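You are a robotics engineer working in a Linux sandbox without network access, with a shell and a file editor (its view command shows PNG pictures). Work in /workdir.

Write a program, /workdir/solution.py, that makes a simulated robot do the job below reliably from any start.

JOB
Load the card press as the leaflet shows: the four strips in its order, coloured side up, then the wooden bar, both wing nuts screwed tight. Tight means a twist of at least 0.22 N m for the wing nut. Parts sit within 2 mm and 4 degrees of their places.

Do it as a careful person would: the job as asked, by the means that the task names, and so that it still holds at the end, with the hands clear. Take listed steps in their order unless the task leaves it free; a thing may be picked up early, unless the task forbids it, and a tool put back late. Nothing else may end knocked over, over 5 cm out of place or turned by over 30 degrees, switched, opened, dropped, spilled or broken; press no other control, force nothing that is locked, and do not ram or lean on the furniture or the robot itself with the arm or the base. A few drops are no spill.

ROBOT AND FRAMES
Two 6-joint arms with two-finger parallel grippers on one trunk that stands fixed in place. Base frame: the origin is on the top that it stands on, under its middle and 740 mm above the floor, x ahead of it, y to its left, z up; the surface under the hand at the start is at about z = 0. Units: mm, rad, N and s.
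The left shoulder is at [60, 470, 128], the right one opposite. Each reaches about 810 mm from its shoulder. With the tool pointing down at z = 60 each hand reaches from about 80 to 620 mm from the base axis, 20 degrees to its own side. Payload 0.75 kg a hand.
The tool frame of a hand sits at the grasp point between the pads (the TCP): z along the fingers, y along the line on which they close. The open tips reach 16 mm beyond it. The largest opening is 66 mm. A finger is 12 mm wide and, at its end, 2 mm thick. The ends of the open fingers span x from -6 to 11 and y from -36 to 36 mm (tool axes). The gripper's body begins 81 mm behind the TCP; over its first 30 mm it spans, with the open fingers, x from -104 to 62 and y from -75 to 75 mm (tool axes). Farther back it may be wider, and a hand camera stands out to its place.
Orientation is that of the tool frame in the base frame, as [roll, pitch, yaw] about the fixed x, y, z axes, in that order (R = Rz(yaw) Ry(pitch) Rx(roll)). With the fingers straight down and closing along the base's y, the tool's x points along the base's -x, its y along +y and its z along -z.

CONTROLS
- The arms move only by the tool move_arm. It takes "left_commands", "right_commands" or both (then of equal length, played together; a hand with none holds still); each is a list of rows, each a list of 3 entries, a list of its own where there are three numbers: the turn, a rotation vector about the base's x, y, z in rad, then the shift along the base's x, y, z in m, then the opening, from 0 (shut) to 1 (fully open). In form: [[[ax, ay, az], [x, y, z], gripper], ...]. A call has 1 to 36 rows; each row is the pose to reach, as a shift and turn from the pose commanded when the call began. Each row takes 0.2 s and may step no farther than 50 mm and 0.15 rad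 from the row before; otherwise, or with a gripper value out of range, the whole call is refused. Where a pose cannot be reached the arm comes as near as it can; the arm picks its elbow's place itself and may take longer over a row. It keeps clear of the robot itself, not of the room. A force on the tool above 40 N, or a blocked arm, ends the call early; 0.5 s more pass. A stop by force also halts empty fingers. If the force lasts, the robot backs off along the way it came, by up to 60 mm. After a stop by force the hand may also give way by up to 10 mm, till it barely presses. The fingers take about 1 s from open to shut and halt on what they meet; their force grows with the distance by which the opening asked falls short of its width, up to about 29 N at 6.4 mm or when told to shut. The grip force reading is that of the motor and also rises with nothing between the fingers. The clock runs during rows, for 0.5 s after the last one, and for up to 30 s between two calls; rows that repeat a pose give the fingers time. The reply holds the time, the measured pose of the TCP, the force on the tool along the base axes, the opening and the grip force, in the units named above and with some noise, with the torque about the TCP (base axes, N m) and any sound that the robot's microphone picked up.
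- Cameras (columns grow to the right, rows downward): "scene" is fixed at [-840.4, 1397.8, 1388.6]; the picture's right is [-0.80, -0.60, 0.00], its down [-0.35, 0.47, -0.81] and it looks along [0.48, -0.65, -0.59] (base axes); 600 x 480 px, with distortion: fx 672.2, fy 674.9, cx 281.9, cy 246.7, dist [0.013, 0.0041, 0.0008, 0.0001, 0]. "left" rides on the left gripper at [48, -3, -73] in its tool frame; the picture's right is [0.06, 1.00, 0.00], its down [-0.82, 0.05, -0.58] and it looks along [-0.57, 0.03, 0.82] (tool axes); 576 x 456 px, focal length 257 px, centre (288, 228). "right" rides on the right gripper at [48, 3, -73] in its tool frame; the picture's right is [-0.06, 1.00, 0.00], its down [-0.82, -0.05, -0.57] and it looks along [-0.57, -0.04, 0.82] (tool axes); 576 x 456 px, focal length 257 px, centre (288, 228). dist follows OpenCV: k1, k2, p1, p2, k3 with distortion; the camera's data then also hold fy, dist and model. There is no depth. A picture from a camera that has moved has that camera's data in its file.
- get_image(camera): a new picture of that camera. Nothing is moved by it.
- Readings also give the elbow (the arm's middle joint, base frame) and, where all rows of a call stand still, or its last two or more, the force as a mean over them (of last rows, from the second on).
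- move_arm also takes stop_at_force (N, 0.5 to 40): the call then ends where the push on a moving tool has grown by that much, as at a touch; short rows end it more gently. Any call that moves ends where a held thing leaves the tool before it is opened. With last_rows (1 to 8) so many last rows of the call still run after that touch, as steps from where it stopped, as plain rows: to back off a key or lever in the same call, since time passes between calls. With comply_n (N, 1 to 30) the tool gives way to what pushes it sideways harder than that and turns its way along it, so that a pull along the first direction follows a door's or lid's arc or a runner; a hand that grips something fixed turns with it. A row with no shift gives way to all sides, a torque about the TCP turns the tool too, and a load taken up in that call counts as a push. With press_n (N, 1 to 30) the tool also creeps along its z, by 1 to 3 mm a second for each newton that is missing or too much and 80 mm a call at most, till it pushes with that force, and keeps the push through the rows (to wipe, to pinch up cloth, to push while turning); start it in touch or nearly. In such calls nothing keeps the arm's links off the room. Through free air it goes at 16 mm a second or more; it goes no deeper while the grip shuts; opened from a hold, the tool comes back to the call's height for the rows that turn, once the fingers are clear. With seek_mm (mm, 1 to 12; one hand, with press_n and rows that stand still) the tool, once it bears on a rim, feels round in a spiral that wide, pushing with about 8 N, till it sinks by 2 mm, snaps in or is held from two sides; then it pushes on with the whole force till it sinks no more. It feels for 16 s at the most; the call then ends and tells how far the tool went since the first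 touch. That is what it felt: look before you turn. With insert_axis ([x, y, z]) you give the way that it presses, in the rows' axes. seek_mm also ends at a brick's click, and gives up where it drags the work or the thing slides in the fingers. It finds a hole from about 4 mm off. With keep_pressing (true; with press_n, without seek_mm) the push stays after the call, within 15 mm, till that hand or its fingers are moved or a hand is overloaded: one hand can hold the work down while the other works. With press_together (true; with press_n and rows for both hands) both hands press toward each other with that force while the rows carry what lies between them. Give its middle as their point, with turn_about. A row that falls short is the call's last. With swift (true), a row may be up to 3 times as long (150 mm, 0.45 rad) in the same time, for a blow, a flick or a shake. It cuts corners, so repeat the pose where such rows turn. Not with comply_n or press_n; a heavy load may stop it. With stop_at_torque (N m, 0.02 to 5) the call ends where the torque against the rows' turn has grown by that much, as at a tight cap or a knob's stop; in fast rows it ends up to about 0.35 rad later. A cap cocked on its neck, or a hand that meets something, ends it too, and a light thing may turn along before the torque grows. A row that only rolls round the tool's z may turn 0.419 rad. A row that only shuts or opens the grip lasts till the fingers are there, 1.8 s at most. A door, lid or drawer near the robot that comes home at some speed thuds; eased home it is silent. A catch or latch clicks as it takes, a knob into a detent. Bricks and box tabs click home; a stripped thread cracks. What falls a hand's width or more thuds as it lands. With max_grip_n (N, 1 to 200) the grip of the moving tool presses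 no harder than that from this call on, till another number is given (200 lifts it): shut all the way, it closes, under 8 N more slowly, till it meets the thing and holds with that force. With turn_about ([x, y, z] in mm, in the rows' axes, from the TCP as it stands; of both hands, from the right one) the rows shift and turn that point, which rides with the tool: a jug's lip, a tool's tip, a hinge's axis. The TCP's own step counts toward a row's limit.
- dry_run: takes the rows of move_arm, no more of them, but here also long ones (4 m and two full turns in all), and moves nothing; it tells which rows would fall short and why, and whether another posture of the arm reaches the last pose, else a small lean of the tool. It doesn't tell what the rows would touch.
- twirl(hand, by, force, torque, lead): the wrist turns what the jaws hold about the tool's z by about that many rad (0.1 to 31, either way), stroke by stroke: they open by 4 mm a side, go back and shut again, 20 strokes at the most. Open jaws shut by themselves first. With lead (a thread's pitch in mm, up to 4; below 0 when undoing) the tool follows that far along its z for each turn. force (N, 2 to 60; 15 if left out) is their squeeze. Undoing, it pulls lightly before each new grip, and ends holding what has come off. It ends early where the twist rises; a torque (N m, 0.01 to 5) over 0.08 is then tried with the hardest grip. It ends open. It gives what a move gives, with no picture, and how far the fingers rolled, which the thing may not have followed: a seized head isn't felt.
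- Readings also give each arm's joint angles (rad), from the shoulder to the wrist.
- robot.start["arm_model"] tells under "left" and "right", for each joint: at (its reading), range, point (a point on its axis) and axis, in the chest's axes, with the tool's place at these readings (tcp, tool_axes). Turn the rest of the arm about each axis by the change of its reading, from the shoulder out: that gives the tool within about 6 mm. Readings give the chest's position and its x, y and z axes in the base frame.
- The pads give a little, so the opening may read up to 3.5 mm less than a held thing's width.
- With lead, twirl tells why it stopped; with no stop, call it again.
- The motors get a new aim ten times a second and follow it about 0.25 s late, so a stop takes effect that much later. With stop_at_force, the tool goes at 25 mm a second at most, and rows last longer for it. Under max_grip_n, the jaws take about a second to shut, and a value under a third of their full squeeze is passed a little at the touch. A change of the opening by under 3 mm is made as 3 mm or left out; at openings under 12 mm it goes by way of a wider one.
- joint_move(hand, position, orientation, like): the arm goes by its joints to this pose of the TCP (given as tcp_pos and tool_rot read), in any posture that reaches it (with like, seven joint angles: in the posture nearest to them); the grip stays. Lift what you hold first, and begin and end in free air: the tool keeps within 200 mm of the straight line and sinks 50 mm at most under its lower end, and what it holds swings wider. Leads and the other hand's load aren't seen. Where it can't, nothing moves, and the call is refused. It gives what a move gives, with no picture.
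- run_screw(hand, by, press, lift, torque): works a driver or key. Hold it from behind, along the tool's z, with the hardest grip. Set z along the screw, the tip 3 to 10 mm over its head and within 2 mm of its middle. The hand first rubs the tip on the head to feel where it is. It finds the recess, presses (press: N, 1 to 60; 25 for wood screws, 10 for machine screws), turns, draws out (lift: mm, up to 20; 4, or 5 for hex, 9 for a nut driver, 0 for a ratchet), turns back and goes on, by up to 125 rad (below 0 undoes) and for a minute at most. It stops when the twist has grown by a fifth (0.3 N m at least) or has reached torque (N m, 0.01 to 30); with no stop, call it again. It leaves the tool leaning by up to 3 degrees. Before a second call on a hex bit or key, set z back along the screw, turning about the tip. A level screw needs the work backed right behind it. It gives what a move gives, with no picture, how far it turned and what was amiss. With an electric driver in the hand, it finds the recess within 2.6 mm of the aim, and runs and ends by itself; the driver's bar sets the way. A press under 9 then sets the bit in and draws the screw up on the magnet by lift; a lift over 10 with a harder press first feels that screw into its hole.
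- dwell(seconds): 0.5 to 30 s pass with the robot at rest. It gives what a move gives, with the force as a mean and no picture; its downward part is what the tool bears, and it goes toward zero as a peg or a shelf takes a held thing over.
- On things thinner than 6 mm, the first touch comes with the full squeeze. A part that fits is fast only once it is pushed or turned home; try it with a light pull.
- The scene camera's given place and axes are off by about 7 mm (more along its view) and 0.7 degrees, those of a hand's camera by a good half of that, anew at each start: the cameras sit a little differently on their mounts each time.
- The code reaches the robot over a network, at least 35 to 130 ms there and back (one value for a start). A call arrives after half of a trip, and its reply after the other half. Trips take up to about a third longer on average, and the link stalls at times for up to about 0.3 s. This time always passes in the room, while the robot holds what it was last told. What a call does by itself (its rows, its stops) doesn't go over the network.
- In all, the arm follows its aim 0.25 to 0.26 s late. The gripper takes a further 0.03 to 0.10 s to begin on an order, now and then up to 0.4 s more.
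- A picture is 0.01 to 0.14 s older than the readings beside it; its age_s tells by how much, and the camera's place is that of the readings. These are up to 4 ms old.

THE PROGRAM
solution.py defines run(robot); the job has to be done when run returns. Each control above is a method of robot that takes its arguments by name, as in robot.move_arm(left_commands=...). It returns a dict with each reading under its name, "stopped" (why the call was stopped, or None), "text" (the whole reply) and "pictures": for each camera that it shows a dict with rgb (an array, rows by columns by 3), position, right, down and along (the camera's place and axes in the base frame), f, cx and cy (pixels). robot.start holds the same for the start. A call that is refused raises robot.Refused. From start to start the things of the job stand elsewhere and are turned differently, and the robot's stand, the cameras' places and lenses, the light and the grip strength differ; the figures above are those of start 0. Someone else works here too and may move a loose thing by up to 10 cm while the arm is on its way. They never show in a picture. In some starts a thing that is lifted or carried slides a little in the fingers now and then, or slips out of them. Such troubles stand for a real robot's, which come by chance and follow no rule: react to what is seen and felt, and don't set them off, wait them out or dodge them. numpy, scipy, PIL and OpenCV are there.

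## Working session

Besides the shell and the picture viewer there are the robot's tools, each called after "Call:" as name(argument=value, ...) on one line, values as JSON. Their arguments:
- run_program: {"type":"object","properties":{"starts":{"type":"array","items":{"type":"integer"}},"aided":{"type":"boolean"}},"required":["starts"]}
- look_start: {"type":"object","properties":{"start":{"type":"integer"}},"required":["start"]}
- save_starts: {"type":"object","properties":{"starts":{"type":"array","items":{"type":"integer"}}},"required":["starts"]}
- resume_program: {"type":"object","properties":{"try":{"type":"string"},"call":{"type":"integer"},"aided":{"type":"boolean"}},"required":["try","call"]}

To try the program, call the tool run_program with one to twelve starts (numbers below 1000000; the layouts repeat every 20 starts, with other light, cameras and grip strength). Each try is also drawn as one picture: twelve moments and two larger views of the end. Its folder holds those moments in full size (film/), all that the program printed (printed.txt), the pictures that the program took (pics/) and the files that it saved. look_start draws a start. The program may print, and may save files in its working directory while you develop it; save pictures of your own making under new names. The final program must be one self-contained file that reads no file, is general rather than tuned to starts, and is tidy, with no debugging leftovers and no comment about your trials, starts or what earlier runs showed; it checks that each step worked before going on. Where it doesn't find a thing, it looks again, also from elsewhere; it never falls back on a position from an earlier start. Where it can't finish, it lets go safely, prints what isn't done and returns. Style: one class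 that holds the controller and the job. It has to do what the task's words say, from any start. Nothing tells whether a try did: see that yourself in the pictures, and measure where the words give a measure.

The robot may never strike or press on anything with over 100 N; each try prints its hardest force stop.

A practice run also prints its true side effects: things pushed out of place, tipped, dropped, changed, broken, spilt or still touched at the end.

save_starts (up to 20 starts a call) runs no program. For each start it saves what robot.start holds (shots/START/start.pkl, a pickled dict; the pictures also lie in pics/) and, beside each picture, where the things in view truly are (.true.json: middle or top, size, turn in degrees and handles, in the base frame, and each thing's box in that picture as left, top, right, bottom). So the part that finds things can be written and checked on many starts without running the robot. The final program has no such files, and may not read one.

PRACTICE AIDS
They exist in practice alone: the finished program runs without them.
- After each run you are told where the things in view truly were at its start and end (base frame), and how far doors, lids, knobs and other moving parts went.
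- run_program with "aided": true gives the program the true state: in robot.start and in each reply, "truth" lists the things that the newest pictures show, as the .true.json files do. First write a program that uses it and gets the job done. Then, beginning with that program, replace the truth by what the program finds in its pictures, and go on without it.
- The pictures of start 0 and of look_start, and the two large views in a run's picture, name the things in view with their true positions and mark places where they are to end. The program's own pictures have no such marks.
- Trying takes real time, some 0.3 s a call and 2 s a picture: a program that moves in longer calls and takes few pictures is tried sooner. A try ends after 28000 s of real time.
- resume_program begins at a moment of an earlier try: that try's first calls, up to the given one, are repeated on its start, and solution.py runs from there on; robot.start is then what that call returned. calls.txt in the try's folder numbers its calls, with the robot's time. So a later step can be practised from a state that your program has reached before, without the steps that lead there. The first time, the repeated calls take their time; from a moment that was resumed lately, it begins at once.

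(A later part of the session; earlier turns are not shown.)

```bash
cd /workdir; cat k2.py; cat g7.py; cat tab.py; python tab.py; cat mont3.py
```

```text
from g3 import *
from k0 import Kin,IDX
def model(K,q,th,M):
    # returns camera R,p in base
    p,R,Jm=K.fk(q)
    g=grav(K,q)
    p,R,_=K.fk(q+th[6:12]+th[12:18]*g)
    Rc=R@rotv(th[18:21])@M[0]; pc=p+R@(M[1]+th[21:24])
    Rb=rotv(th[:3]); return Rb@Rc,Rb@(pc-K.pt[0])+K.pt[0]+th[3:6]
def grav(K,q):
    R=np.eye(3); t=np.zeros(3); A=[];P=[]
    for i in range(6):
        A.append(R@K.ax[i]); P.append(R@K.pt[i]+t)
        r=rotv(K.ax[i]*(q[i]-K.at[i])); t=t+R@(K.pt[i]-r@K.pt[i]); R=R@r
    tcp=R@K.tcp+t; T=R@K.R
    pts=[(1,(P[1]+P[2])/2,0.8),(2,P[3],0.8),(4,P[4],0.3),(5,tcp+T@[-12,0,-115],0.8)]
    return np.array([sum(m*A[i]@np.cross(x-P[i],[0,0,-9.81e-3]) for j,x,m in pts if j>=i) for i in range(6)])
if __name__=='__main__':
  for run in sys.argv[1:]:
    st,P,out=pickle.load(open(run+'/fit.pkl','rb'))
    for h in('left','right'):
        K=Kin(st['arm_model'][h],np.array([0,0,128.])); D=[]
        for hh,pic,rd,R,p,C,n,fr in out:
            if hh!=h or fr<0.75: continue
            Rt=Rot.from_euler('xyz',rd[h+'_tool_rot']).as_matrix(); pt=np.array(rd[h+'_tcp_pos'])
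            if not D: M=(Rt.T@camR(pic),Rt.T@(pic['position']-pt)); 
            pt2=pic['position']-camR(pic)@M[0].T@M[1]; Rt2=camR(pic)@M[0].T
            D.append((K.ik(pt2,Rt2,np.array(rd[h+'_joint angles'])[IDX]),R,p+P,np.linalg.norm(pt2-pt)))
        sig=np.r_[[0.003]*3,[1]*3,[0.03]*6,[0.01]*6,[0.007]*3,[3]*3]
        def res(x,raw=False):
            e=[]
            for q,R,p,_ in D:
                Rm,pm=model(K,q,x*sig,M); w=logr(R@Rm.T); e.append(np.r_[w/0.003,(p-pm+np.cross(w,Rm@M[0].T@-M[1]))/0.7])
            return np.array(e) if raw else np.r_[np.ravel(e),x]
        s=opt.least_squares(res,np.zeros(24),loss='soft_l1'); th=s.x*sig; e=res(s.x,True)
        print(run,h,len(D),'M',M[1].round(1),'moved',max(d[3] for d in D).round(2)); print('  base',np.degrees(th[:3]).round(2),th[3:6].round(1),'off',np.degrees(th[6:12]).round(2),'flex',(th[12:18]*1000).round(1),'mount',np.degrees(th[18:21]).round(2),th[21:].round(1))
        print('  rms deg',np.degrees(e[:,:3].std(0)*0.003).round(2),'tcp mm',(e[:,3:].std(0)*.7).round(2),'max',(abs(e[:,3:]).max(0)*.7).round(2))
        if h=='left' and run==sys.argv[1]:
          for (q,R,p,_),ee in zip(D,e):
            Jm=K.fk(q)[2]; dq=np.linalg.solve(Jm,np.r_[ee[3:]*.7,ee[:3]*.003]); print('   ',q.round(2),(dq*1000).round(0),grav(K,q).round(2))
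from k2 import *
from scipy import ndimage as ndi
# finger edges -> tool frame
def edge(g,a,b,n=24,w=9):
    a,b=np.array(a,float),np.array(b,float); t=(b-a)/np.linalg.norm(b-a); nn=np.array([-t[1],t[0]])
    S=np.linspace(0,1,n)[:,None]*(b-a)+a; o=np.arange(-w,w+.01,.25)
    Q=S[:,None]+o[None,:,None]*nn; v=ndi.map_coordinates(g,[Q[...,1],Q[...,0]],order=1)
    d=abs(v[:,4:]-v[:,:-4]); k=ndi.gaussian_filter1d(d,2,axis=1).argmax(1); E=S+o[2:-2][k][:,None]*nn
    vx,vy,x0,y0=cv2.fitLine(E.astype(np.float32),cv2.DIST_HUBER,0.5,.01,.01)[:,0]
    return np.cross([x0,y0,1],[x0+vx,y0+vy,1])
for run in sys.argv[1:]:
    st,P,out=pickle.load(open(run+'/fit.pkl','rb'))
    for h in('left','right'):
        K=Kin(st['arm_model'][h],np.array([0,0,128.])); D=[]; G=[]
        for hh,pic,rd,R,p,C,n,fr in out:
            if hh!=h: continue
            Rt=Rot.from_euler('xyz',rd[h+'_tool_rot']).as_matrix(); pt=np.array(rd[h+'_tcp_pos'])
            if not D: 
                pp=st['pictures'][h]; R_=Rot.from_euler('xyz',st[h+'_tool_rot']).as_matrix(); M=(R_.T@camR(pp),R_.T@(pp['position']-st[h+'_tcp_pos']))
            pt2=pic['position']-camR(pic)@M[0].T@M[1]; Rt2=camR(pic)@M[0].T
            D.append((K.ik(pt2,Rt2,np.array(rd[h+'_joint angles'])[IDX]),R,p+P))
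            if rd[h+'_opening']>65: G.append(pic['rgb'].mean(2))
        sig=np.r_[[0.001]*3,[6,1,1],[0.03]*6,[0.001]*6,[0.007]*3,[3]*3]
        def res(x):
            e=[]
            for q,R,p in D:
                Rm,pm=model(K,q,x*sig,M); w=logr(R@Rm.T); e.append(np.r_[w/0.001,(p-pm+np.cross(w,Rm@M[0].T@-M[1]))/0.2])
            return np.r_[np.ravel(e),x]
        s=opt.least_squares(res,np.zeros(24),loss='soft_l1'); th=s.x*sig
        sd=np.sqrt(np.diag(np.linalg.inv(s.jac.T@s.jac)))*sig
        Rm,pm=rotv(th[18:21])@M[0],M[1]+th[21:]
        g=np.median(G,0)
        print(run,h,'mount',pm.round(2),sd[21:].round(2),'rot',np.degrees(logr(Rm)).round(2),'base',np.degrees(th[:3]).round(2),th[3:6].round(1))
        L=[]
        for sg in(-1,1):
            pr=lambda X:proj(Rm,pm,np.array(X,float)*[1,sg,1])
            if run==sys.argv[1] and h=='left': print(pr([6,33,16]),pr([-6,33,16]))
        cv2.imwrite(f'v/med_{run[-2:]}_{h}.png',g); pickle.dump((g,Rm,pm),open(f'v/med_{run[-2:]}_{h}.pkl','wb'))
import json,glob,pickle
for s in range(20):
    th={}
    for c in ['scene','left','right']:
        for t in json.load(open(f'shots/{s}/pics/000_{c}.true.json'))['things']:
            th[(t['name'],tuple(t['centre']))]=t
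    p=pickle.load(open(f'shots/{s}/start.pkl','rb'))
    print('---',s,p['left_tcp_pos'],p['right_tcp_pos'],p['pictures']['scene']['position'],p['pictures']['left']['f'],p['pictures']['right']['f'], p['arm_model']['left']['point'][0])
    for k in sorted(th):
        t=th[k]; print('  ',t['name'],t['centre'],t['size'],t['yaw'],t['tilt'],t['foot_top_z'],{a:b for a,b in t.items() if a not in('name','centre','size','yaw','tilt','foot_top_z','box')} or '')
--- 0 [332.5, 119.2, 223.0] [364.4, -202.8, 224.2] [-840.4 1397.8 1388.6] 256.9 256.9 [60.0, 470.0, -48.0]
   card press [339.0, -5.0, 43.0] [230.0, 80.0, 69.0] -90.0 0 [8.0, 77.0] 
   card strip [324.0, -245.0, 20.0] [190.0, 50.0, 3.0] -90.0 0 [18.0, 21.0] 
   card strip [324.0, 235.0, 20.0] [190.0, 50.0, 3.0] -90.0 0 [18.0, 21.0] 
   card strip [414.0, -245.0, 20.0] [190.0, 50.0, 3.0] -90.0 0 [18.0, 21.0] 
   card strip [414.0, 235.0, 20.0] [190.0, 50.0, 3.0] -90.0 0 [18.0, 21.0] 
   leaflet [590.0, 19.0, 133.0] [420.0, 193.0, 265.0] -91.0 0 [0.0, 265.0] 
   press bar [152.0, 257.0, 16.0] [200.0, 42.0, 18.0] -162.0 4 [0.0, 32.0] 
   press board [319.0, -5.0, 9.0] [700.0, 300.0, 18.0] -90.0 0 [0.0, 18.0] 
   wing nut [235.0, 77.0, 16.0] [41.0, 16.0, 20.0] 24.0 90 [8.0, 24.0] 
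--- 1 [324.6, 140.1, 223.7] [327.4, -128.7, 223.9] [-583.7  968.  1232.2] 256.9 256.9 [60.0, 470.0, -48.0]
   card press [389.0, 45.0, 43.0] [230.0, 80.0, 69.0] -90.0 0 [8.0, 77.0] 
   card strip [374.0, -195.0, 20.0] [190.0, 50.0, 3.0] -90.0 0 [18.0, 21.0] 
   card strip [374.0, 285.0, 20.0] [190.0, 50.0, 3.0] -90.0 0 [18.0, 21.0] 
   card strip [464.0, -195.0, 20.0] [190.0, 50.0, 3.0] -90.0 0 [18.0, 21.0] 
   card strip [464.0, 285.0, 20.0] [190.0, 50.0, 3.0] -90.0 0 [18.0, 21.0] 
   leaflet [636.0, 89.0, 133.0] [420.0, 193.0, 265.0] -90.0 0 [0.0, 265.0] 
   press bar [232.0, 221.0, 17.0] [200.0, 42.0, 18.0] 148.0 0 [8.0, 26.0] 
   press board [369.0, 45.0, 9.0] [700.0, 300.0, 18.0] -90.0 0 [0.0, 18.0] 
   wing nut [225.0, -287.0, 12.0] [41.0, 16.0, 20.0] 25.0 136 [-5.0, 30.0] 
   wing nut [225.0, -213.0, 14.0] [41.0, 16.0, 20.0] 146.0 124 [0.0, 28.0] 
--- 2 [321.6, 267.9, 261.0] [346.6, -57.3, 222.2] [-413.9 1098.1 1322.2] 256.9 256.9 [60.0, 470.0, -48.0]
   card press [339.0, 95.0, 43.0] [230.0, 80.0, 69.0] -90.0 0 [8.0, 77.0] 
   card strip [324.0, -145.0, 20.0] [190.0, 50.0, 3.0] -90.0 0 [18.0, 21.0] 
   card strip [324.0, 335.0, 20.0] [190.0, 50.0, 3.0] -90.0 0 [18.0, 21.0] 
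   card strip [414.0, -145.0, 20.0] [190.0, 50.0, 3.0] -90.0 0 [18.0, 21.0] 
   card strip [414.0, 335.0, 20.0] [190.0, 50.0, 3.0] -90.0 0 [18.0, 21.0] 
   leaflet [584.0, 76.0, 133.0] [420.0, 193.0, 265.0] -89.0 0 [0.0, 265.0] 
   press bar [151.0, 272.0, 16.0] [200.0, 42.0, 18.0] -173.0 4 [0.0, 32.0] 
   press board [319.0, 95.0, 9.0] [700.0, 300.0, 18.0] -90.0 0 [0.0, 18.0] 
   wing nut [226.0, -167.0, 16.0] [41.0, 16.0, 20.0] -165.0 90 [8.0, 24.0] 
   wing nut [257.0, -244.0, 16.0] [41.0, 16.0, 20.0] 19.0 90 [8.0, 24.0] 
--- 3 [331.8, 120.2, 223.0] [314.8, -160.1, 277.8] [-440.5  965.9 1338.8] 256.9 256.9 [60.0, 470.0, -48.0]
   card press [339.0, -5.0, 43.0] [230.0, 80.0, 69.0] -90.0 0 [8.0, 77.0] 
   card strip [324.0, -245.0, 20.0] [190.0, 50.0, 3.0] -90.0 0 [18.0, 21.0] 
   card strip [324.0, 235.0, 20.0] [190.0, 50.0, 3.0] -90.0 0 [18.0, 21.0] 
   card strip [414.0, -245.0, 20.0] [190.0, 50.0, 3.0] -90.0 0 [18.0, 21.0] 
   card strip [414.0, 235.0, 20.0] [190.0, 50.0, 3.0] -90.0 0 [18.0, 21.0] 
   leaflet [589.0, -5.0, 133.0] [420.0, 193.0, 265.0] -90.0 0 [0.0, 265.0] 
   press bar [171.0, 221.0, 17.0] [200.0, 42.0, 18.0] 161.0 0 [8.0, 26.0] 
   press board [319.0, -5.0, 9.0] [700.0, 300.0, 18.0] -90.0 0 [0.0, 18.0] 
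   wing nut [159.0, -280.0, 9.0] [41.0, 16.0, 20.0] -151.0 110 [-7.0, 25.0] 
   wing nut [186.0, -166.0, 16.0] [41.0, 16.0, 20.0] 160.0 90 [8.0, 24.0] 
--- 4 [317.2, 156.4, 249.5] [270.2, -99.6, 269.9] [-164.2  916.5 1010.5] 256.9 256.9 [60.0, 470.0, -48.0]
   card press [389.0, 45.0, 43.0] [230.0, 80.0, 69.0] -90.0 0 [8.0, 77.0] 
   card strip [374.0, -195.0, 20.0] [190.0, 50.0, 3.0] -90.0 0 [18.0, 21.0] 
   card strip [374.0, 285.0, 20.0] [190.0, 50.0, 3.0] -90.0 0 [18.0, 21.0] 
   card strip [464.0, -195.0, 20.0] [190.0, 50.0, 3.0] -90.0 0 [18.0, 21.0] 
   card strip [464.0, 285.0, 20.0] [190.0, 50.0, 3.0] -90.0 0 [18.0, 21.0] 
   leaflet [641.0, 157.0, 133.0] [420.0, 193.0, 265.0] -91.0 0 [0.0, 265.0] 
   press bar [268.0, 252.0, 17.0] [200.0, 42.0, 18.0] 69.0 0 [8.0, 26.0] 
   press board [369.0, 45.0, 9.0] [700.0, 300.0, 18.0] -90.0 0 [0.0, 18.0] 
   wing nut [131.0, -275.0, 8.0] [41.0, 16.0, 20.0] 98.0 90 [0.0, 16.0] 
   wing nut [280.0, -40.0, 16.0] [41.0, 16.0, 20.0] 160.0 90 [8.0, 24.0] 
--- 5 [320.2, 150.6, 257.5] [314.8, -158.6, 223.9] [-705.9  882.4 1315.1] 256.9 256.9 [60.0, 470.0, -48.0]
   card press [339.0, -5.0, 43.0] [230.0, 80.0, 69.0] -90.0 0 [8.0, 77.0] 
   card strip [324.0, -245.0, 20.0] [190.0, 50.0, 3.0] -90.0 0 [18.0, 21.0] 
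   card strip [324.0, 235.0, 20.0] [190.0, 50.0, 3.0] -90.0 0 [18.0, 21.0] 
   card strip [414.0, -245.0, 20.0] [190.0, 50.0, 3.0] -90.0 0 [18.0, 21.0] 
   card strip [414.0, 235.0, 20.0] [190.0, 50.0, 3.0] -90.0 0 [18.0, 21.0] 
   leaflet [595.0, 5.0, 133.0] [420.0, 193.0, 265.0] -90.0 0 [0.0, 265.0] 
   press bar [197.0, 255.0, 17.0] [200.0, 42.0, 18.0] -80.0 0 [8.0, 26.0] 
   press board [319.0, -5.0, 9.0] [700.0, 300.0, 18.0] -90.0 0 [0.0, 18.0] 
   wing nut [80.0, -279.0, 8.0] [41.0, 16.0, 20.0] 130.0 90 [0.0, 16.0] 
   wing nut [211.0, -8.0, 16.0] [41.0, 16.0, 20.0] -87.0 90 [8.0, 24.0] 
--- 6 [327.1, 132.9, 261.3] [322.3, -142.7, 247.9] [-518.6  966.4 1343.8] 256.9 256.9 [60.0, 470.0, -48.0]
   card press [239.0, -5.0, 43.0] [230.0, 80.0, 69.0] -90.0 0 [8.0, 77.0] 
   card strip [224.0, -245.0, 20.0] [190.0, 50.0, 3.0] -90.0 0 [18.0, 21.0] 
   card strip [224.0, 235.0, 20.0] [190.0, 50.0, 3.0] -90.0 0 [18.0, 21.0] 
   card strip [314.0, -245.0, 20.0] [190.0, 50.0, 3.0] -90.0 0 [18.0, 21.0] 
   card strip [314.0, 235.0, 20.0] [190.0, 50.0, 3.0] -90.0 0 [18.0, 21.0] 
   leaflet [499.0, 16.0, 133.0] [420.0, 193.0, 265.0] -90.0 0 [0.0, 265.0] 
   press bar [73.0, 239.0, 17.0] [200.0, 42.0, 18.0] -49.0 0 [8.0, 26.0] 
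   press board [219.0, -5.0, 9.0] [700.0, 300.0, 18.0] -90.0 0 [0.0, 18.0] 
   wing nut [122.0, -249.0, 16.0] [41.0, 16.0, 20.0] -16.0 90 [8.0, 24.0] 
   wing nut [163.0, -318.0, 16.0] [41.0, 16.0, 20.0] -61.0 90 [8.0, 24.0] 
--- 7 [327.7, 130.4, 249.2] [318.1, -151.2, 223.6] [-123.9 -299.3 1370.6] 256.9 256.9 [60.0, 470.0, -48.0]
   card press [339.0, -5.0, 43.0] [230.0, 80.0, 69.0] -90.0 0 [8.0, 77.0] 
   card strip [324.0, -245.0, 20.0] [190.0, 50.0, 3.0] -90.0 0 [18.0, 21.0] 
   card strip [324.0, 235.0, 20.0] [190.0, 50.0, 3.0] -90.0 0 [18.0, 21.0] 
   card strip [414.0, -245.0, 20.0] [190.0, 50.0, 3.0] -90.0 0 [18.0, 21.0] 
   card strip [414.0, 235.0, 20.0] [190.0, 50.0, 3.0] -90.0 0 [18.0, 21.0] 
   leaflet [595.0, -29.0, 133.0] [420.0, 193.0, 265.0] -89.0 0 [0.0, 265.0] 
   press bar [200.0, 235.0, 17.0] [200.0, 42.0, 18.0] -56.0 0 [8.0, 26.0] 
   press board [319.0, -5.0, 9.0] [700.0, 300.0, 18.0] -90.0 0 [0.0, 18.0] 
   wing nut [99.0, -285.0, 8.0] [41.0, 16.0, 20.0] 35.0 90 [0.0, 16.0] 
   wing nut [211.0, -173.0, 16.0] [41.0, 16.0, 20.0] 36.0 90 [8.0, 24.0] 
--- 8 [345.0, 72.7, 222.6] [312.0, -163.8, 224.2] [-137.6  582.6  808.7] 256.9 256.9 [60.0, 470.0, -48.0]
   card press [239.0, -5.0, 43.0] [230.0, 80.0, 69.0] -90.0 0 [8.0, 77.0] 
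   card strip [224.0, -245.0, 20.0] [190.0, 50.0, 3.0] -90.0 0 [18.0, 21.0] 
   card strip [224.0, 235.0, 20.0] [190.0, 50.0, 3.0] -90.0 0 [18.0, 21.0] 
   card strip [314.0, -245.0, 20.0] [190.0, 50.0, 3.0] -90.0 0 [18.0, 21.0] 
   card strip [314.0, 235.0, 20.0] [190.0, 50.0, 3.0] -90.0 0 [18.0, 21.0] 
   leaflet [493.0, 14.0, 133.0] [420.0, 193.0, 265.0] -88.0 0 [0.0, 265.0] 
   press bar [57.0, 215.0, 16.0] [200.0, 42.0, 18.0] -152.0 4 [0.0, 32.0] 
   press board [219.0, -5.0, 9.0] [700.0, 300.0, 18.0] -90.0 0 [0.0, 18.0] 
   wing nut [61.0, -307.0, 10.0] [41.0, 16.0, 20.0] -45.0 122 [-6.0, 27.0] 
   wing nut [72.0, -219.0, 16.0] [41.0, 16.0, 20.0] -13.0 90 [8.0, 24.0] 
--- 9 [340.6, 91.7, 253.0] [312.0, -163.8, 246.2] [-496.7  713.5  904.1] 256.9 256.9 [60.0, 470.0, -48.0]
   card press [339.0, -5.0, 43.0] [230.0, 80.0, 69.0] -90.0 0 [8.0, 77.0] 
   card strip [324.0, -245.0, 20.0] [190.0, 50.0, 3.0] -90.0 0 [18.0, 21.0] 
   card strip [324.0, 235.0, 20.0] [190.0, 50.0, 3.0] -90.0 0 [18.0, 21.0] 
   card strip [414.0, -245.0, 20.0] [190.0, 50.0, 3.0] -90.0 0 [18.0, 21.0] 
   card strip [414.0, 235.0, 20.0] [190.0, 50.0, 3.0] -90.0 0 [18.0, 21.0] 
   leaflet [589.0, -5.0, 133.0] [420.0, 193.0, 265.0] -90.0 0 [0.0, 265.0] 
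   press bar [151.0, 253.0, 16.0] [200.0, 42.0, 18.0] 179.0 4 [0.0, 32.0] 
   press board [319.0, -5.0, 9.0] [700.0, 300.0, 18.0] -90.0 0 [0.0, 18.0] 
   wing nut [203.0, -345.0, 16.0] [41.0, 16.0, 20.0] -150.0 90 [8.0, 24.0] 
   wing nut [217.0, -255.0, 16.0] [41.0, 16.0, 20.0] -173.0 90 [8.0, 24.0] 
--- 10 [334.8, 110.2, 223.0] [358.2, -213.1, 224.3] [-349.8  538.1 1157. ] 256.9 256.9 [60.0, 470.0, -48.0]
   card press [239.0, -5.0, 43.0] [230.0, 80.0, 69.0] -90.0 0 [8.0, 77.0] 
   card strip [224.0, -245.0, 20.0] [190.0, 50.0, 3.0] -90.0 0 [18.0, 21.0] 
   card strip [224.0, 235.0, 20.0] [190.0, 50.0, 3.0] -90.0 0 [18.0, 21.0] 
   card strip [314.0, -245.0, 20.0] [190.0, 50.0, 3.0] -90.0 0 [18.0, 21.0] 
   card strip [314.0, 235.0, 20.0] [190.0, 50.0, 3.0] -90.0 0 [18.0, 21.0] 
   leaflet [491.0, -2.0, 133.0] [420.0, 193.0, 265.0] -91.0 0 [0.0, 265.0] 
   press bar [119.0, 253.0, 17.0] [200.0, 42.0, 18.0] -79.0 0 [8.0, 26.0] 
   press board [219.0, -5.0, 9.0] [700.0, 300.0, 18.0] -90.0 0 [0.0, 18.0] 
   wing nut [81.0, 122.0, 16.0] [41.0, 16.0, 20.0] -2.0 90 [8.0, 24.0] 
   wing nut [156.0, -368.0, 8.0] [41.0, 16.0, 20.0] -166.0 90 [-6.0, 21.0] 
--- 11 [324.2, 138.7, 223.6] [338.1, -94.7, 223.1] [ 47.1 555.  917.2] 256.9 256.9 [60.0, 470.0, -48.0]
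   card press [389.0, 45.0, 43.0] [230.0, 80.0, 69.0] -90.0 0 [8.0, 77.0] 
   card strip [374.0, -195.0, 20.0] [190.0, 50.0, 3.0] -90.0 0 [18.0, 21.0] 
   card strip [374.0, 285.0, 20.0] [190.0, 50.0, 3.0] -90.0 0 [18.0, 21.0] 
   card strip [464.0, -195.0, 20.0] [190.0, 50.0, 3.0] -90.0 0 [18.0, 21.0] 
   card strip [464.0, 285.0, 20.0] [190.0, 50.0, 3.0] -90.0 0 [18.0, 21.0] 
   leaflet [641.0, 55.0, 133.0] [420.0, 193.0, 265.0] -88.0 0 [0.0, 265.0] 
   press bar [235.0, 309.0, 17.0] [200.0, 42.0, 18.0] -74.0 0 [8.0, 26.0] 
   press board [369.0, 45.0, 9.0] [700.0, 300.0, 18.0] -90.0 0 [0.0, 18.0] 
   wing nut [206.0, -327.0, 8.0] [41.0, 16.0, 20.0] -170.0 90 [0.0, 16.0] 
   wing nut [248.0, -189.0, 16.0] [41.0, 16.0, 20.0] 144.0 90 [8.0, 24.0] 
--- 12 [328.2, 131.0, 266.6] [312.8, -162.6, 224.0] [-513.9  772.3  825.8] 256.9 256.9 [60.0, 470.0, -48.0]
   card press [339.0, -5.0, 43.0] [230.0, 80.0, 69.0] -90.0 0 [8.0, 77.0] 
   card strip [324.0, -245.0, 20.0] [190.0, 50.0, 3.0] -90.0 0 [18.0, 21.0] 
   card strip [324.0, 235.0, 20.0] [190.0, 50.0, 3.0] -90.0 0 [18.0, 21.0] 
   card strip [414.0, -245.0, 20.0] [190.0, 50.0, 3.0] -90.0 0 [18.0, 21.0] 
   card strip [414.0, 235.0, 20.0] [190.0, 50.0, 3.0] -90.0 0 [18.0, 21.0] 
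   leaflet [589.0, -17.0, 133.0] [420.0, 193.0, 265.0] -91.0 0 [0.0, 265.0] 
   press bar [158.0, 207.0, 16.0] [200.0, 42.0, 18.0] 29.0 4 [0.0, 32.0] 
   press board [319.0, -5.0, 9.0] [700.0, 300.0, 18.0] -90.0 0 [0.0, 18.0] 
   wing nut [196.0, -138.0, 16.0] [41.0, 16.0, 20.0] -71.0 90 [8.0, 24.0] 
   wing nut [249.0, -331.0, 16.0] [41.0, 16.0, 20.0] 150.0 90 [8.0, 24.0] 
--- 13 [352.9, 224.0, 245.2] [344.4, -70.0, 222.7] [-341.6 -579.3  427.1] 256.9 256.9 [60.0, 470.0, -48.0]
   card press [339.0, 95.0, 43.0] [230.0, 80.0, 69.0] -90.0 0 [8.0, 77.0] 
   card strip [324.0, -145.0, 20.0] [190.0, 50.0, 3.0] -90.0 0 [18.0, 21.0] 
   card strip [324.0, 335.0, 20.0] [190.0, 50.0, 3.0] -90.0 0 [18.0, 21.0] 
   card strip [414.0, -145.0, 20.0] [190.0, 50.0, 3.0] -90.0 0 [18.0, 21.0] 
   card strip [414.0, 335.0, 20.0] [190.0, 50.0, 3.0] -90.0 0 [18.0, 21.0] 
   leaflet [591.0, 101.0, 133.0] [420.0, 193.0, 265.0] -88.0 0 [0.0, 265.0] 
   press bar [142.0, 278.0, 15.0] [200.0, 42.0, 18.0] 8.0 4 [0.0, 31.0] 
   press board [319.0, 95.0, 9.0] [700.0, 300.0, 18.0] -90.0 0 [0.0, 18.0] 
   wing nut [180.0, -80.0, 16.0] [41.0, 16.0, 20.0] 151.0 90 [8.0, 24.0] 
   wing nut [195.0, -251.0, 16.0] [41.0, 16.0, 20.0] 62.0 90 [8.0, 24.0] 
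--- 14 [321.2, 147.8, 223.8] [275.4, -83.1, 258.1] [-311.   579.3  607.1] 256.9 256.9 [60.0, 470.0, -48.0]
   card press [339.0, 45.0, 43.0] [230.0, 80.0, 69.0] -90.0 0 [8.0, 77.0] 
   card strip [324.0, -195.0, 20.0] [190.0, 50.0, 3.0] -90.0 0 [18.0, 21.0] 
   card strip [324.0, 285.0, 20.0] [190.0, 50.0, 3.0] -90.0 0 [18.0, 21.0] 
   card strip [414.0, -195.0, 20.0] [190.0, 50.0, 3.0] -90.0 0 [18.0, 21.0] 
   card strip [414.0, 285.0, 20.0] [190.0, 50.0, 3.0] -90.0 0 [18.0, 21.0] 
   leaflet [584.0, 22.0, 133.0] [420.0, 193.0, 265.0] -90.0 0 [0.0, 265.0] 
   press bar [200.0, 289.0, 17.0] [200.0, 42.0, 18.0] -66.0 0 [8.0, 26.0] 
   press board [319.0, 45.0, 9.0] [700.0, 300.0, 18.0] -90.0 0 [0.0, 18.0] 
   wing nut [180.0, -112.0, 16.0] [41.0, 16.0, 20.0] 122.0 90 [8.0, 24.0] 
   wing nut [233.0, -330.0, 8.0] [41.0, 16.0, 20.0] 139.0 90 [0.0, 16.0] 
--- 15 [324.7, 137.5, 223.8] [364.5, -203.3, 224.1] [-177.7  420.6  910. ] 256.9 256.9 [60.0, 470.0, -48.0]
   card press [239.0, -5.0, 43.0] [230.0, 80.0, 69.0] -90.0 0 [8.0, 77.0] 
   card strip [224.0, -245.0, 20.0] [190.0, 50.0, 3.0] -90.0 0 [18.0, 21.0] 
   card strip [224.0, 235.0, 20.0] [190.0, 50.0, 3.0] -90.0 0 [18.0, 21.0] 
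   card strip [314.0, -245.0, 20.0] [190.0, 50.0, 3.0] -90.0 0 [18.0, 21.0] 
   card strip [314.0, 235.0, 20.0] [190.0, 50.0, 3.0] -90.0 0 [18.0, 21.0] 
   leaflet [489.0, -5.0, 133.0] [420.0, 193.0, 265.0] -90.0 0 [0.0, 265.0] 
   press bar [139.0, 235.0, 17.0] [200.0, 42.0, 18.0] -90.0 0 [8.0, 26.0] 
   press board [219.0, -5.0, 9.0] [700.0, 300.0, 18.0] -90.0 0 [0.0, 18.0] 
   wing nut [92.0, -276.0, 16.0] [41.0, 16.0, 20.0] -3.0 90 [8.0, 24.0] 
   wing nut [143.0, -5.0, 16.0] [41.0, 16.0, 20.0] -79.0 90 [8.0, 24.0] 
--- 16 [339.1, 96.0, 222.9] [317.3, -155.3, 267.5] [-119.8  597.2  801.9] 256.9 256.9 [60.0, 470.0, -48.0]
   card press [239.0, -5.0, 43.0] [230.0, 80.0, 69.0] -90.0 0 [8.0, 77.0] 
   card strip [224.0, -245.0, 20.0] [190.0, 50.0, 3.0] -90.0 0 [18.0, 21.0] 
   card strip [224.0, 235.0, 20.0] [190.0, 50.0, 3.0] -90.0 0 [18.0, 21.0] 
   card strip [314.0, -245.0, 20.0] [190.0, 50.0, 3.0] -90.0 0 [18.0, 21.0] 
   card strip [314.0, 235.0, 20.0] [190.0, 50.0, 3.0] -90.0 0 [18.0, 21.0] 
   leaflet [487.0, -6.0, 133.0] [420.0, 193.0, 265.0] -88.0 0 [0.0, 265.0] 
   press bar [71.0, 252.0, 17.0] [200.0, 42.0, 18.0] -34.0 0 [8.0, 26.0] 
   press board [219.0, -5.0, 9.0] [700.0, 300.0, 18.0] -90.0 0 [0.0, 18.0] 
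   wing nut [73.0, -316.0, 16.0] [41.0, 16.0, 20.0] 0.0 90 [8.0, 24.0] 
   wing nut [110.0, -202.0, 16.0] [41.0, 16.0, 20.0] -44.0 90 [8.0, 24.0] 
--- 17 [437.1, 363.5, 224.6] [285.6, -28.7, 243.2] [ -42.   820.7 1146.2] 256.9 256.9 [60.0, 470.0, -48.0]
   card press [339.0, 95.0, 43.0] [230.0, 80.0, 69.0] -90.0 0 [8.0, 77.0] 
   card strip [324.0, -145.0, 20.0] [190.0, 50.0, 3.0] -90.0 0 [18.0, 21.0] 
   card strip [324.0, 335.0, 20.0] [190.0, 50.0, 3.0] -90.0 0 [18.0, 21.0] 
   card strip [414.0, -145.0, 20.0] [190.0, 50.0, 3.0] -90.0 0 [18.0, 21.0] 
   card strip [414.0, 335.0, 20.0] [190.0, 50.0, 3.0] -90.0 0 [18.0, 21.0] 
   leaflet [595.0, 96.0, 133.0] [420.0, 193.0, 265.0] -91.0 0 [0.0, 265.0] 
   press bar [140.0, 250.0, 15.0] [200.0, 42.0, 18.0] 180.0 4 [0.0, 30.0] 
   press board [319.0, 95.0, 9.0] [700.0, 300.0, 18.0] -90.0 0 [0.0, 18.0] 
   wing nut [199.0, -163.0, 16.0] [41.0, 16.0, 20.0] -84.0 90 [8.0, 24.0] 
   wing nut [249.0, -250.0, 16.0] [41.0, 16.0, 20.0] 45.0 90 [8.0, 24.0] 
--- 18 [340.3, 91.7, 222.9] [329.1, -125.4, 223.3] [-476.5  867.  1410.4] 256.9 256.9 [60.0, 470.0, -48.0]
   card press [339.0, -5.0, 43.0] [230.0, 80.0, 69.0] -90.0 0 [8.0, 77.0] 
   card strip [324.0, -245.0, 20.0] [190.0, 50.0, 3.0] -90.0 0 [18.0, 21.0] 
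   card strip [324.0, 235.0, 20.0] [190.0, 50.0, 3.0] -90.0 0 [18.0, 21.0] 
   card strip [414.0, -245.0, 20.0] [190.0, 50.0, 3.0] -90.0 0 [18.0, 21.0] 
   card strip [414.0, 235.0, 20.0] [190.0, 50.0, 3.0] -90.0 0 [18.0, 21.0] 
   leaflet [591.0, -9.0, 133.0] [420.0, 193.0, 265.0] -92.0 0 [0.0, 265.0] 
   press bar [192.0, 262.0, 17.0] [200.0, 42.0, 18.0] -100.0 0 [8.0, 26.0] 
   press board [319.0, -5.0, 9.0] [700.0, 300.0, 18.0] -90.0 0 [0.0, 18.0] 
   wing nut [235.0, -8.0, 16.0] [41.0, 16.0, 20.0] 41.0 90 [8.0, 24.0] 
   wing nut [237.0, -316.0, 16.0] [41.0, 16.0, 20.0] -173.0 90 [8.0, 24.0] 
--- 19 [286.6, 20.0, 221.9] [349.6, -334.1, 265.8] [-251.3 -508.6  815.4] 256.9 256.9 [60.0, 470.0, -48.0]
   card press [339.0, -55.0, 43.0] [230.0, 80.0, 69.0] -90.0 0 [8.0, 77.0] 
   card strip [324.0, -295.0, 20.0] [190.0, 50.0, 3.0] -90.0 0 [18.0, 21.0] 
   card strip [324.0, 185.0, 20.0] [190.0, 50.0, 3.0] -90.0 0 [18.0, 21.0] 
   card strip [414.0, -295.0, 20.0] [190.0, 50.0, 3.0] -90.0 0 [18.0, 21.0] 
   card strip [414.0, 185.0, 20.0] [190.0, 50.0, 3.0] -90.0 0 [18.0, 21.0] 
   leaflet [593.0, -66.0, 133.0] [420.0, 193.0, 265.0] -89.0 0 [0.0, 265.0] 
   press bar [141.0, 199.0, 15.0] [200.0, 42.0, 18.0] -23.0 4 [0.0, 31.0] 
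   press board [319.0, -55.0, 9.0] [700.0, 300.0, 18.0] -90.0 0 [0.0, 18.0] 
   wing nut [192.0, -386.0, 16.0] [41.0, 16.0, 20.0] -100.0 90 [8.0, 24.0] 
   wing nut [240.0, -49.0, 16.0] [41.0, 16.0, 20.0] 169.0 90 [8.0, 24.0] 
import sys,cv2,numpy as np,glob,os
# usage: mont3.py out cols scale files...
out,cols,sc=sys.argv[1],int(sys.argv[2]),float(sys.argv[3])
ims=[]
for f in sys.argv[4:]:
    im=cv2.imread(f); im=cv2.resize(im,(int(576*sc),int(456*sc)),interpolation=cv2.INTER_CUBIC if sc>1 else cv2.INTER_AREA)
    cv2.putText(im,os.path.basename(f)[:-4],(5,20),0,0.6,(0,255,0),2); ims.append(im)
while len(ims)%cols: ims.append(ims[0]*0)
cv2.imwrite(out,np.vstack([np.hstack(ims[i:i+cols]) for i in range(0,len(ims),cols)]))
```

View /workdir/start0/pics/000_scene.png

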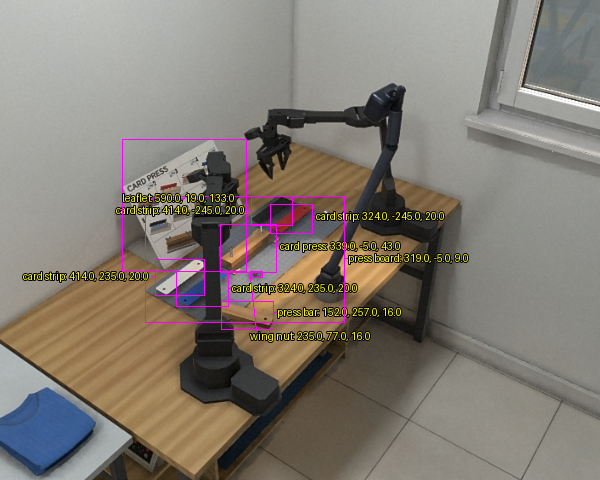

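View /workdir/start0/pics/000_left.png

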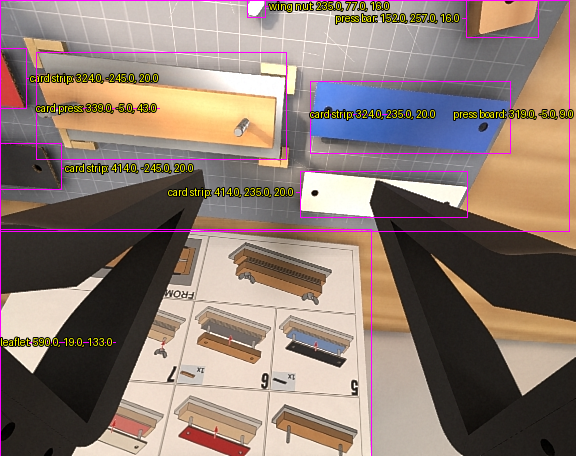

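View /workdir/start0/pics/000_right.png

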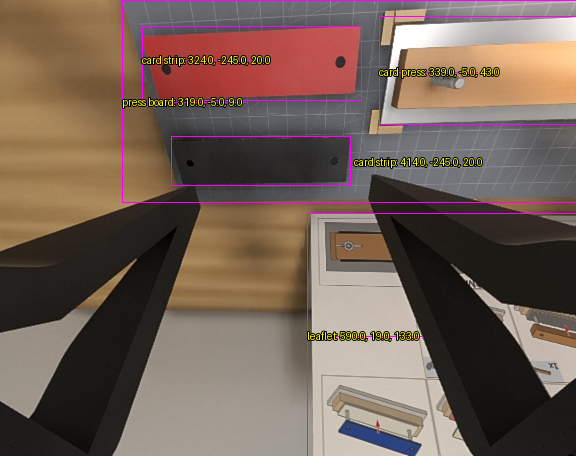

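```bash
cd /workdir; mkdir -p old; cp solution.py old/collect.py
cat > solution.py <<'EOF'
import sys; sys.path.insert(0,'/workdir'); sys.path.insert(0,'/workdir/old')
import numpy as np, pickle
from collect import J,down,Rot,IDX
def run(robot):
    j=J(robot); out=[]
    j.move('right',[220,-370,250],down(0))
    h='left'; K=j.K[h]
    for p,R in (([340,40,150],down(-np.pi/2)),([200,250,130],down(0))):
        j.move(h,p,R); q0=j.qc[h].copy()
        seq=np.r_[np.arange(0,30,2),np.arange(30,-30,-2),np.arange(-30,30,1.5),np.arange(30,-10,-4)]/1000
        sc=np.array([0.5,1,-1,0.5,0.5,0.5])
        for s in seq:
            q=q0+s*sc
            j.send(h,[K.fk(q)[:2]]); j.qc[h]=q
            out.append((q,j.q(h),dict((k,v) for k,v in j.last.items() if k!='pictures')))
    pickle.dump((robot.start,out),open('log.pkl','wb'))
    print(j.last['text'])
EOF
python - <<'EOF'
import pickle
s=pickle.load(open('/workdir/shots/0/start.pkl','rb'))
print(s['arm_model']['left']); print(s['text'][:1500])
EOF
```

```text
{'at': [0.91071, 0.31573, 0.0, 1.16134, 0.00017, 1.68773, 0.90391], 'range': [[-3.05433, 3.05433], [-1.81514, 1.22173], [0.0, 0.0], [0.03491, 3.10669], [-3.05433, 3.05433], [-1.8326, 2.19911], [-3.05433, 3.05433]], 'point': [[60.0, 470.0, -48.0], [60.0, 470.0, 0.0], [60.0, 470.0, 0.0], [151.8, 351.7, 266.7], [273.9, 194.4, 285.5], [335.0, 115.8, 294.8], [333.5, 117.7, 190.1]], 'axis': [[0.0, 0.0, -1.0], [0.79, 0.6132, 0.0], [0.0, 0.0, 0.0], [0.79, 0.6132, 0.0], [-0.6105, 0.7865, -0.0937], [0.79, 0.6132, -0.0002], [0.0144, -0.0182, 0.9997]], 'slides': [False, False, False, False, False, False, False], 'tcp': [332.2, 119.4, 95.1], 'tool_axes': [[-0.9999, 0.0059, 0.0137], [0.0061, 0.9998, 0.0181], [-0.0136, 0.0182, -0.9997]]}
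time_s: 0.0
left_tcp_pos: [332.5, 119.2, 223.0]
left_tool_rot: [3.124, -0.014, 3.136]
left_wrist_force: [0.7, -0.2, 0.0]
left_ft_torque: [0.01, 0.02, -0.02]
left_opening: 66.1
left_gripper_force: 0.2
left_joint angles: [0.911, 0.316, 0.0, 1.161, 0.0, 1.688, 0.904]
left_elbow: [152.0, 351.9, 395.0]
right_tcp_pos: [364.4, -202.8, 224.2]
right_tool_rot: [-3.129, -0.016, -3.136]
right_wrist_force: [0.7, 0.8, -0.5]
right_ft_torque: [0.0, 0.01, 0.01]
right_opening: 66.1
right_gripper_force: 0.1
right_joint angles: [0.719, 0.169, 0.0, 1.367, 0.002, 1.627, 0.714]
right_elbow: [142.0, -398.1, 413.9]
chest position: [-0.1, -0.1, 127.9]
chest axes: [[1.0, 0.0, 0.0], [0.0, 1.0, 0.0], [0.0, 0.0, 1.0]]
```

Call:
run_program(starts=[12], aided=true)

```text
start 12: the program ran to its end; ended at 165 s after 193 calls; force stops 0; side effects: none; picture: runs/006_start12/film.png
truly, at the start (base frame, mm): card strip middle [324.0, -245.0, 20.0], turned -90.0 degrees; card strip middle [414.0, 235.0, 20.0], turned -90.0 degrees; card strip middle [324.0, 235.0, 20.0], turned -90.0 degrees; card strip middle [414.0, -245.0, 20.0], turned -90.0 degrees; press bar middle [158.0, 207.0, 16.0], turned 29.0 degrees; wing nut middle [196.0, -138.0, 16.0], turned -71.0 degrees; wing nut middle [249.0, -331.0, 16.0], turned 150.0 degrees; card press middle [339.0, -5.0, 43.0], turned -90.0 degrees; press board middle [319.0, -5.0, 9.0], turned -90.0 degrees; leaflet middle [589.0, -17.0, 133.0], turned -91.0 degrees
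truly, at the end (base frame, mm): card strip middle [324.0, -245.0, 20.0], turned -90.0 degrees; card strip middle [414.0, 235.0, 20.0], turned -90.0 degrees; card strip middle [324.0, 235.0, 20.0], turned -90.0 degrees; card strip middle [414.0, -245.0, 20.0], turned -90.0 degrees; press bar middle [158.0, 207.0, 16.0], turned 29.0 degrees; wing nut middle [196.0, -138.0, 16.0], turned -71.0 degrees; wing nut middle [249.0, -331.0, 16.0], turned 150.0 degrees; press board middle [319.0, -5.0, 9.0], turned -90.0 degrees; card press middle [339.0, -5.0, 43.0], turned -90.0 degrees
right err [0.8 2.5 4.4] [-0.3  0.3  0.7] None
left err [1.5 2.9 0.1] [0.7 0.7 0.1] None
left err [-1.2  2.7  5.5] [ 0.7  0.3 -0.3] None
time_s: 165.2
left_tcp_pos: [198.4, 254.8, 133.8]
left_tool_rot: [3.136, -0.009, 3.133]
left_wrist_force: [1.4, -1.8, 0.4]
left_ft_torque: [0.0, 0.01, 0.04]
left_opening: 66.1
left_gripper_force: 0.0
left_joint angles: [0.995, -0.279, 0.0, 2.187, 0.005, 1.243, 0.984]
left_elbow: [45.9, 491.3, 433.0]
right_tcp_pos: [219.3, -369.0, 253.6]
right_tool_rot: [-3.135, -0.008, -3.13]
right_wrist_force: [-0.9, -0.4, -0.3]
right_ft_torque: [-0.02, 0.04, -0.01]
right_opening: 66.1
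right_gripper_force: 0.0
right_joint angles: [0.564, -0.553, 0.0, 1.995, 0.0, 1.712, 0.552]
right_elbow: [-30.0, -527.1, 414.9]
left joints allow a turn about the tool's z of: [4.014, -1.92]
chest position: [0.1, 0.0, 127.8]
chest axes: [[1.0, 0.0, 0.0], [0.0, 1.0, 0.0], [0.0, 0.0, 1.0]]
```

```bash
cd /workdir; cat > plot.py <<'EOF'
import cv2,numpy as np
COL=[(200,0,0),(0,0,220),(0,150,0),(180,0,180),(0,140,200),(0,0,0)]
def panel(series,title='',w=420,h=280,dots=True):
    im=np.full((h,w,3),255,np.uint8)
    X=np.concatenate([np.asarray(s[0],float) for s in series]);Y=np.concatenate([np.asarray(s[1],float) for s in series])
    x0,x1,y0,y1=X.min(),X.max()+1e-9,Y.min(),Y.max()+1e-9
    f=lambda x,y:(int(40+(x-x0)/(x1-x0)*(w-50)),int(h-20-(y-y0)/(y1-y0)*(h-40)))
    for t in np.linspace(y0,y1,5): cv2.line(im,f(x0,t),f(x1,t),(225,225,225)); cv2.putText(im,'%.3g'%t,(0,f(x0,t)[1]+4),0,0.35,(0,0,0))
    for t in np.linspace(x0,x1,5): cv2.line(im,f(t,y0),f(t,y1),(225,225,225)); cv2.putText(im,'%.3g'%t,(f(t,y0)[0]-12,h-5),0,0.35,(0,0,0))
    for k,(xs,ys) in enumerate(series):
        P=[f(x,y) for x,y in zip(xs,ys)]
        for a,b in zip(P,P[1:]): cv2.line(im,a,b,COL[k%6],1,cv2.LINE_AA)
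        if dots:
            for a in P: cv2.circle(im,a,2,COL[k%6],-1)
    cv2.putText(im,title,(50,13),0,0.45,(0,0,0)); return im
def save(name,P,cols=3):
    while len(P)%cols: P.append(P[0]*0+255)
    cv2.imwrite(name,np.vstack([np.hstack(P[i:i+cols]) for i in range(0,len(P),cols)]))
EOF
python - <<'EOF'
import pickle,numpy as np,sys
sys.path.insert(0,'/workdir')
from plot import *
st,out=pickle.load(open('/workdir/runs/006_start12/log.pkl','rb'))
qc=np.array([o[0] for o in out]);q=np.array([o[1] for o in out]); n=len(out)//2
P=[]
for a in (slice(0,n),slice(n,None)):
  for i in range(6):
    P.append(panel([((qc[a,i]-qc[a,i][0])*1000,(q[a,i]-qc[a,i][0])*1000)],'joint %d'%(i+1)))
save('/workdir/v/hyst.png',P)
EOF
```

```text
(no output)
```

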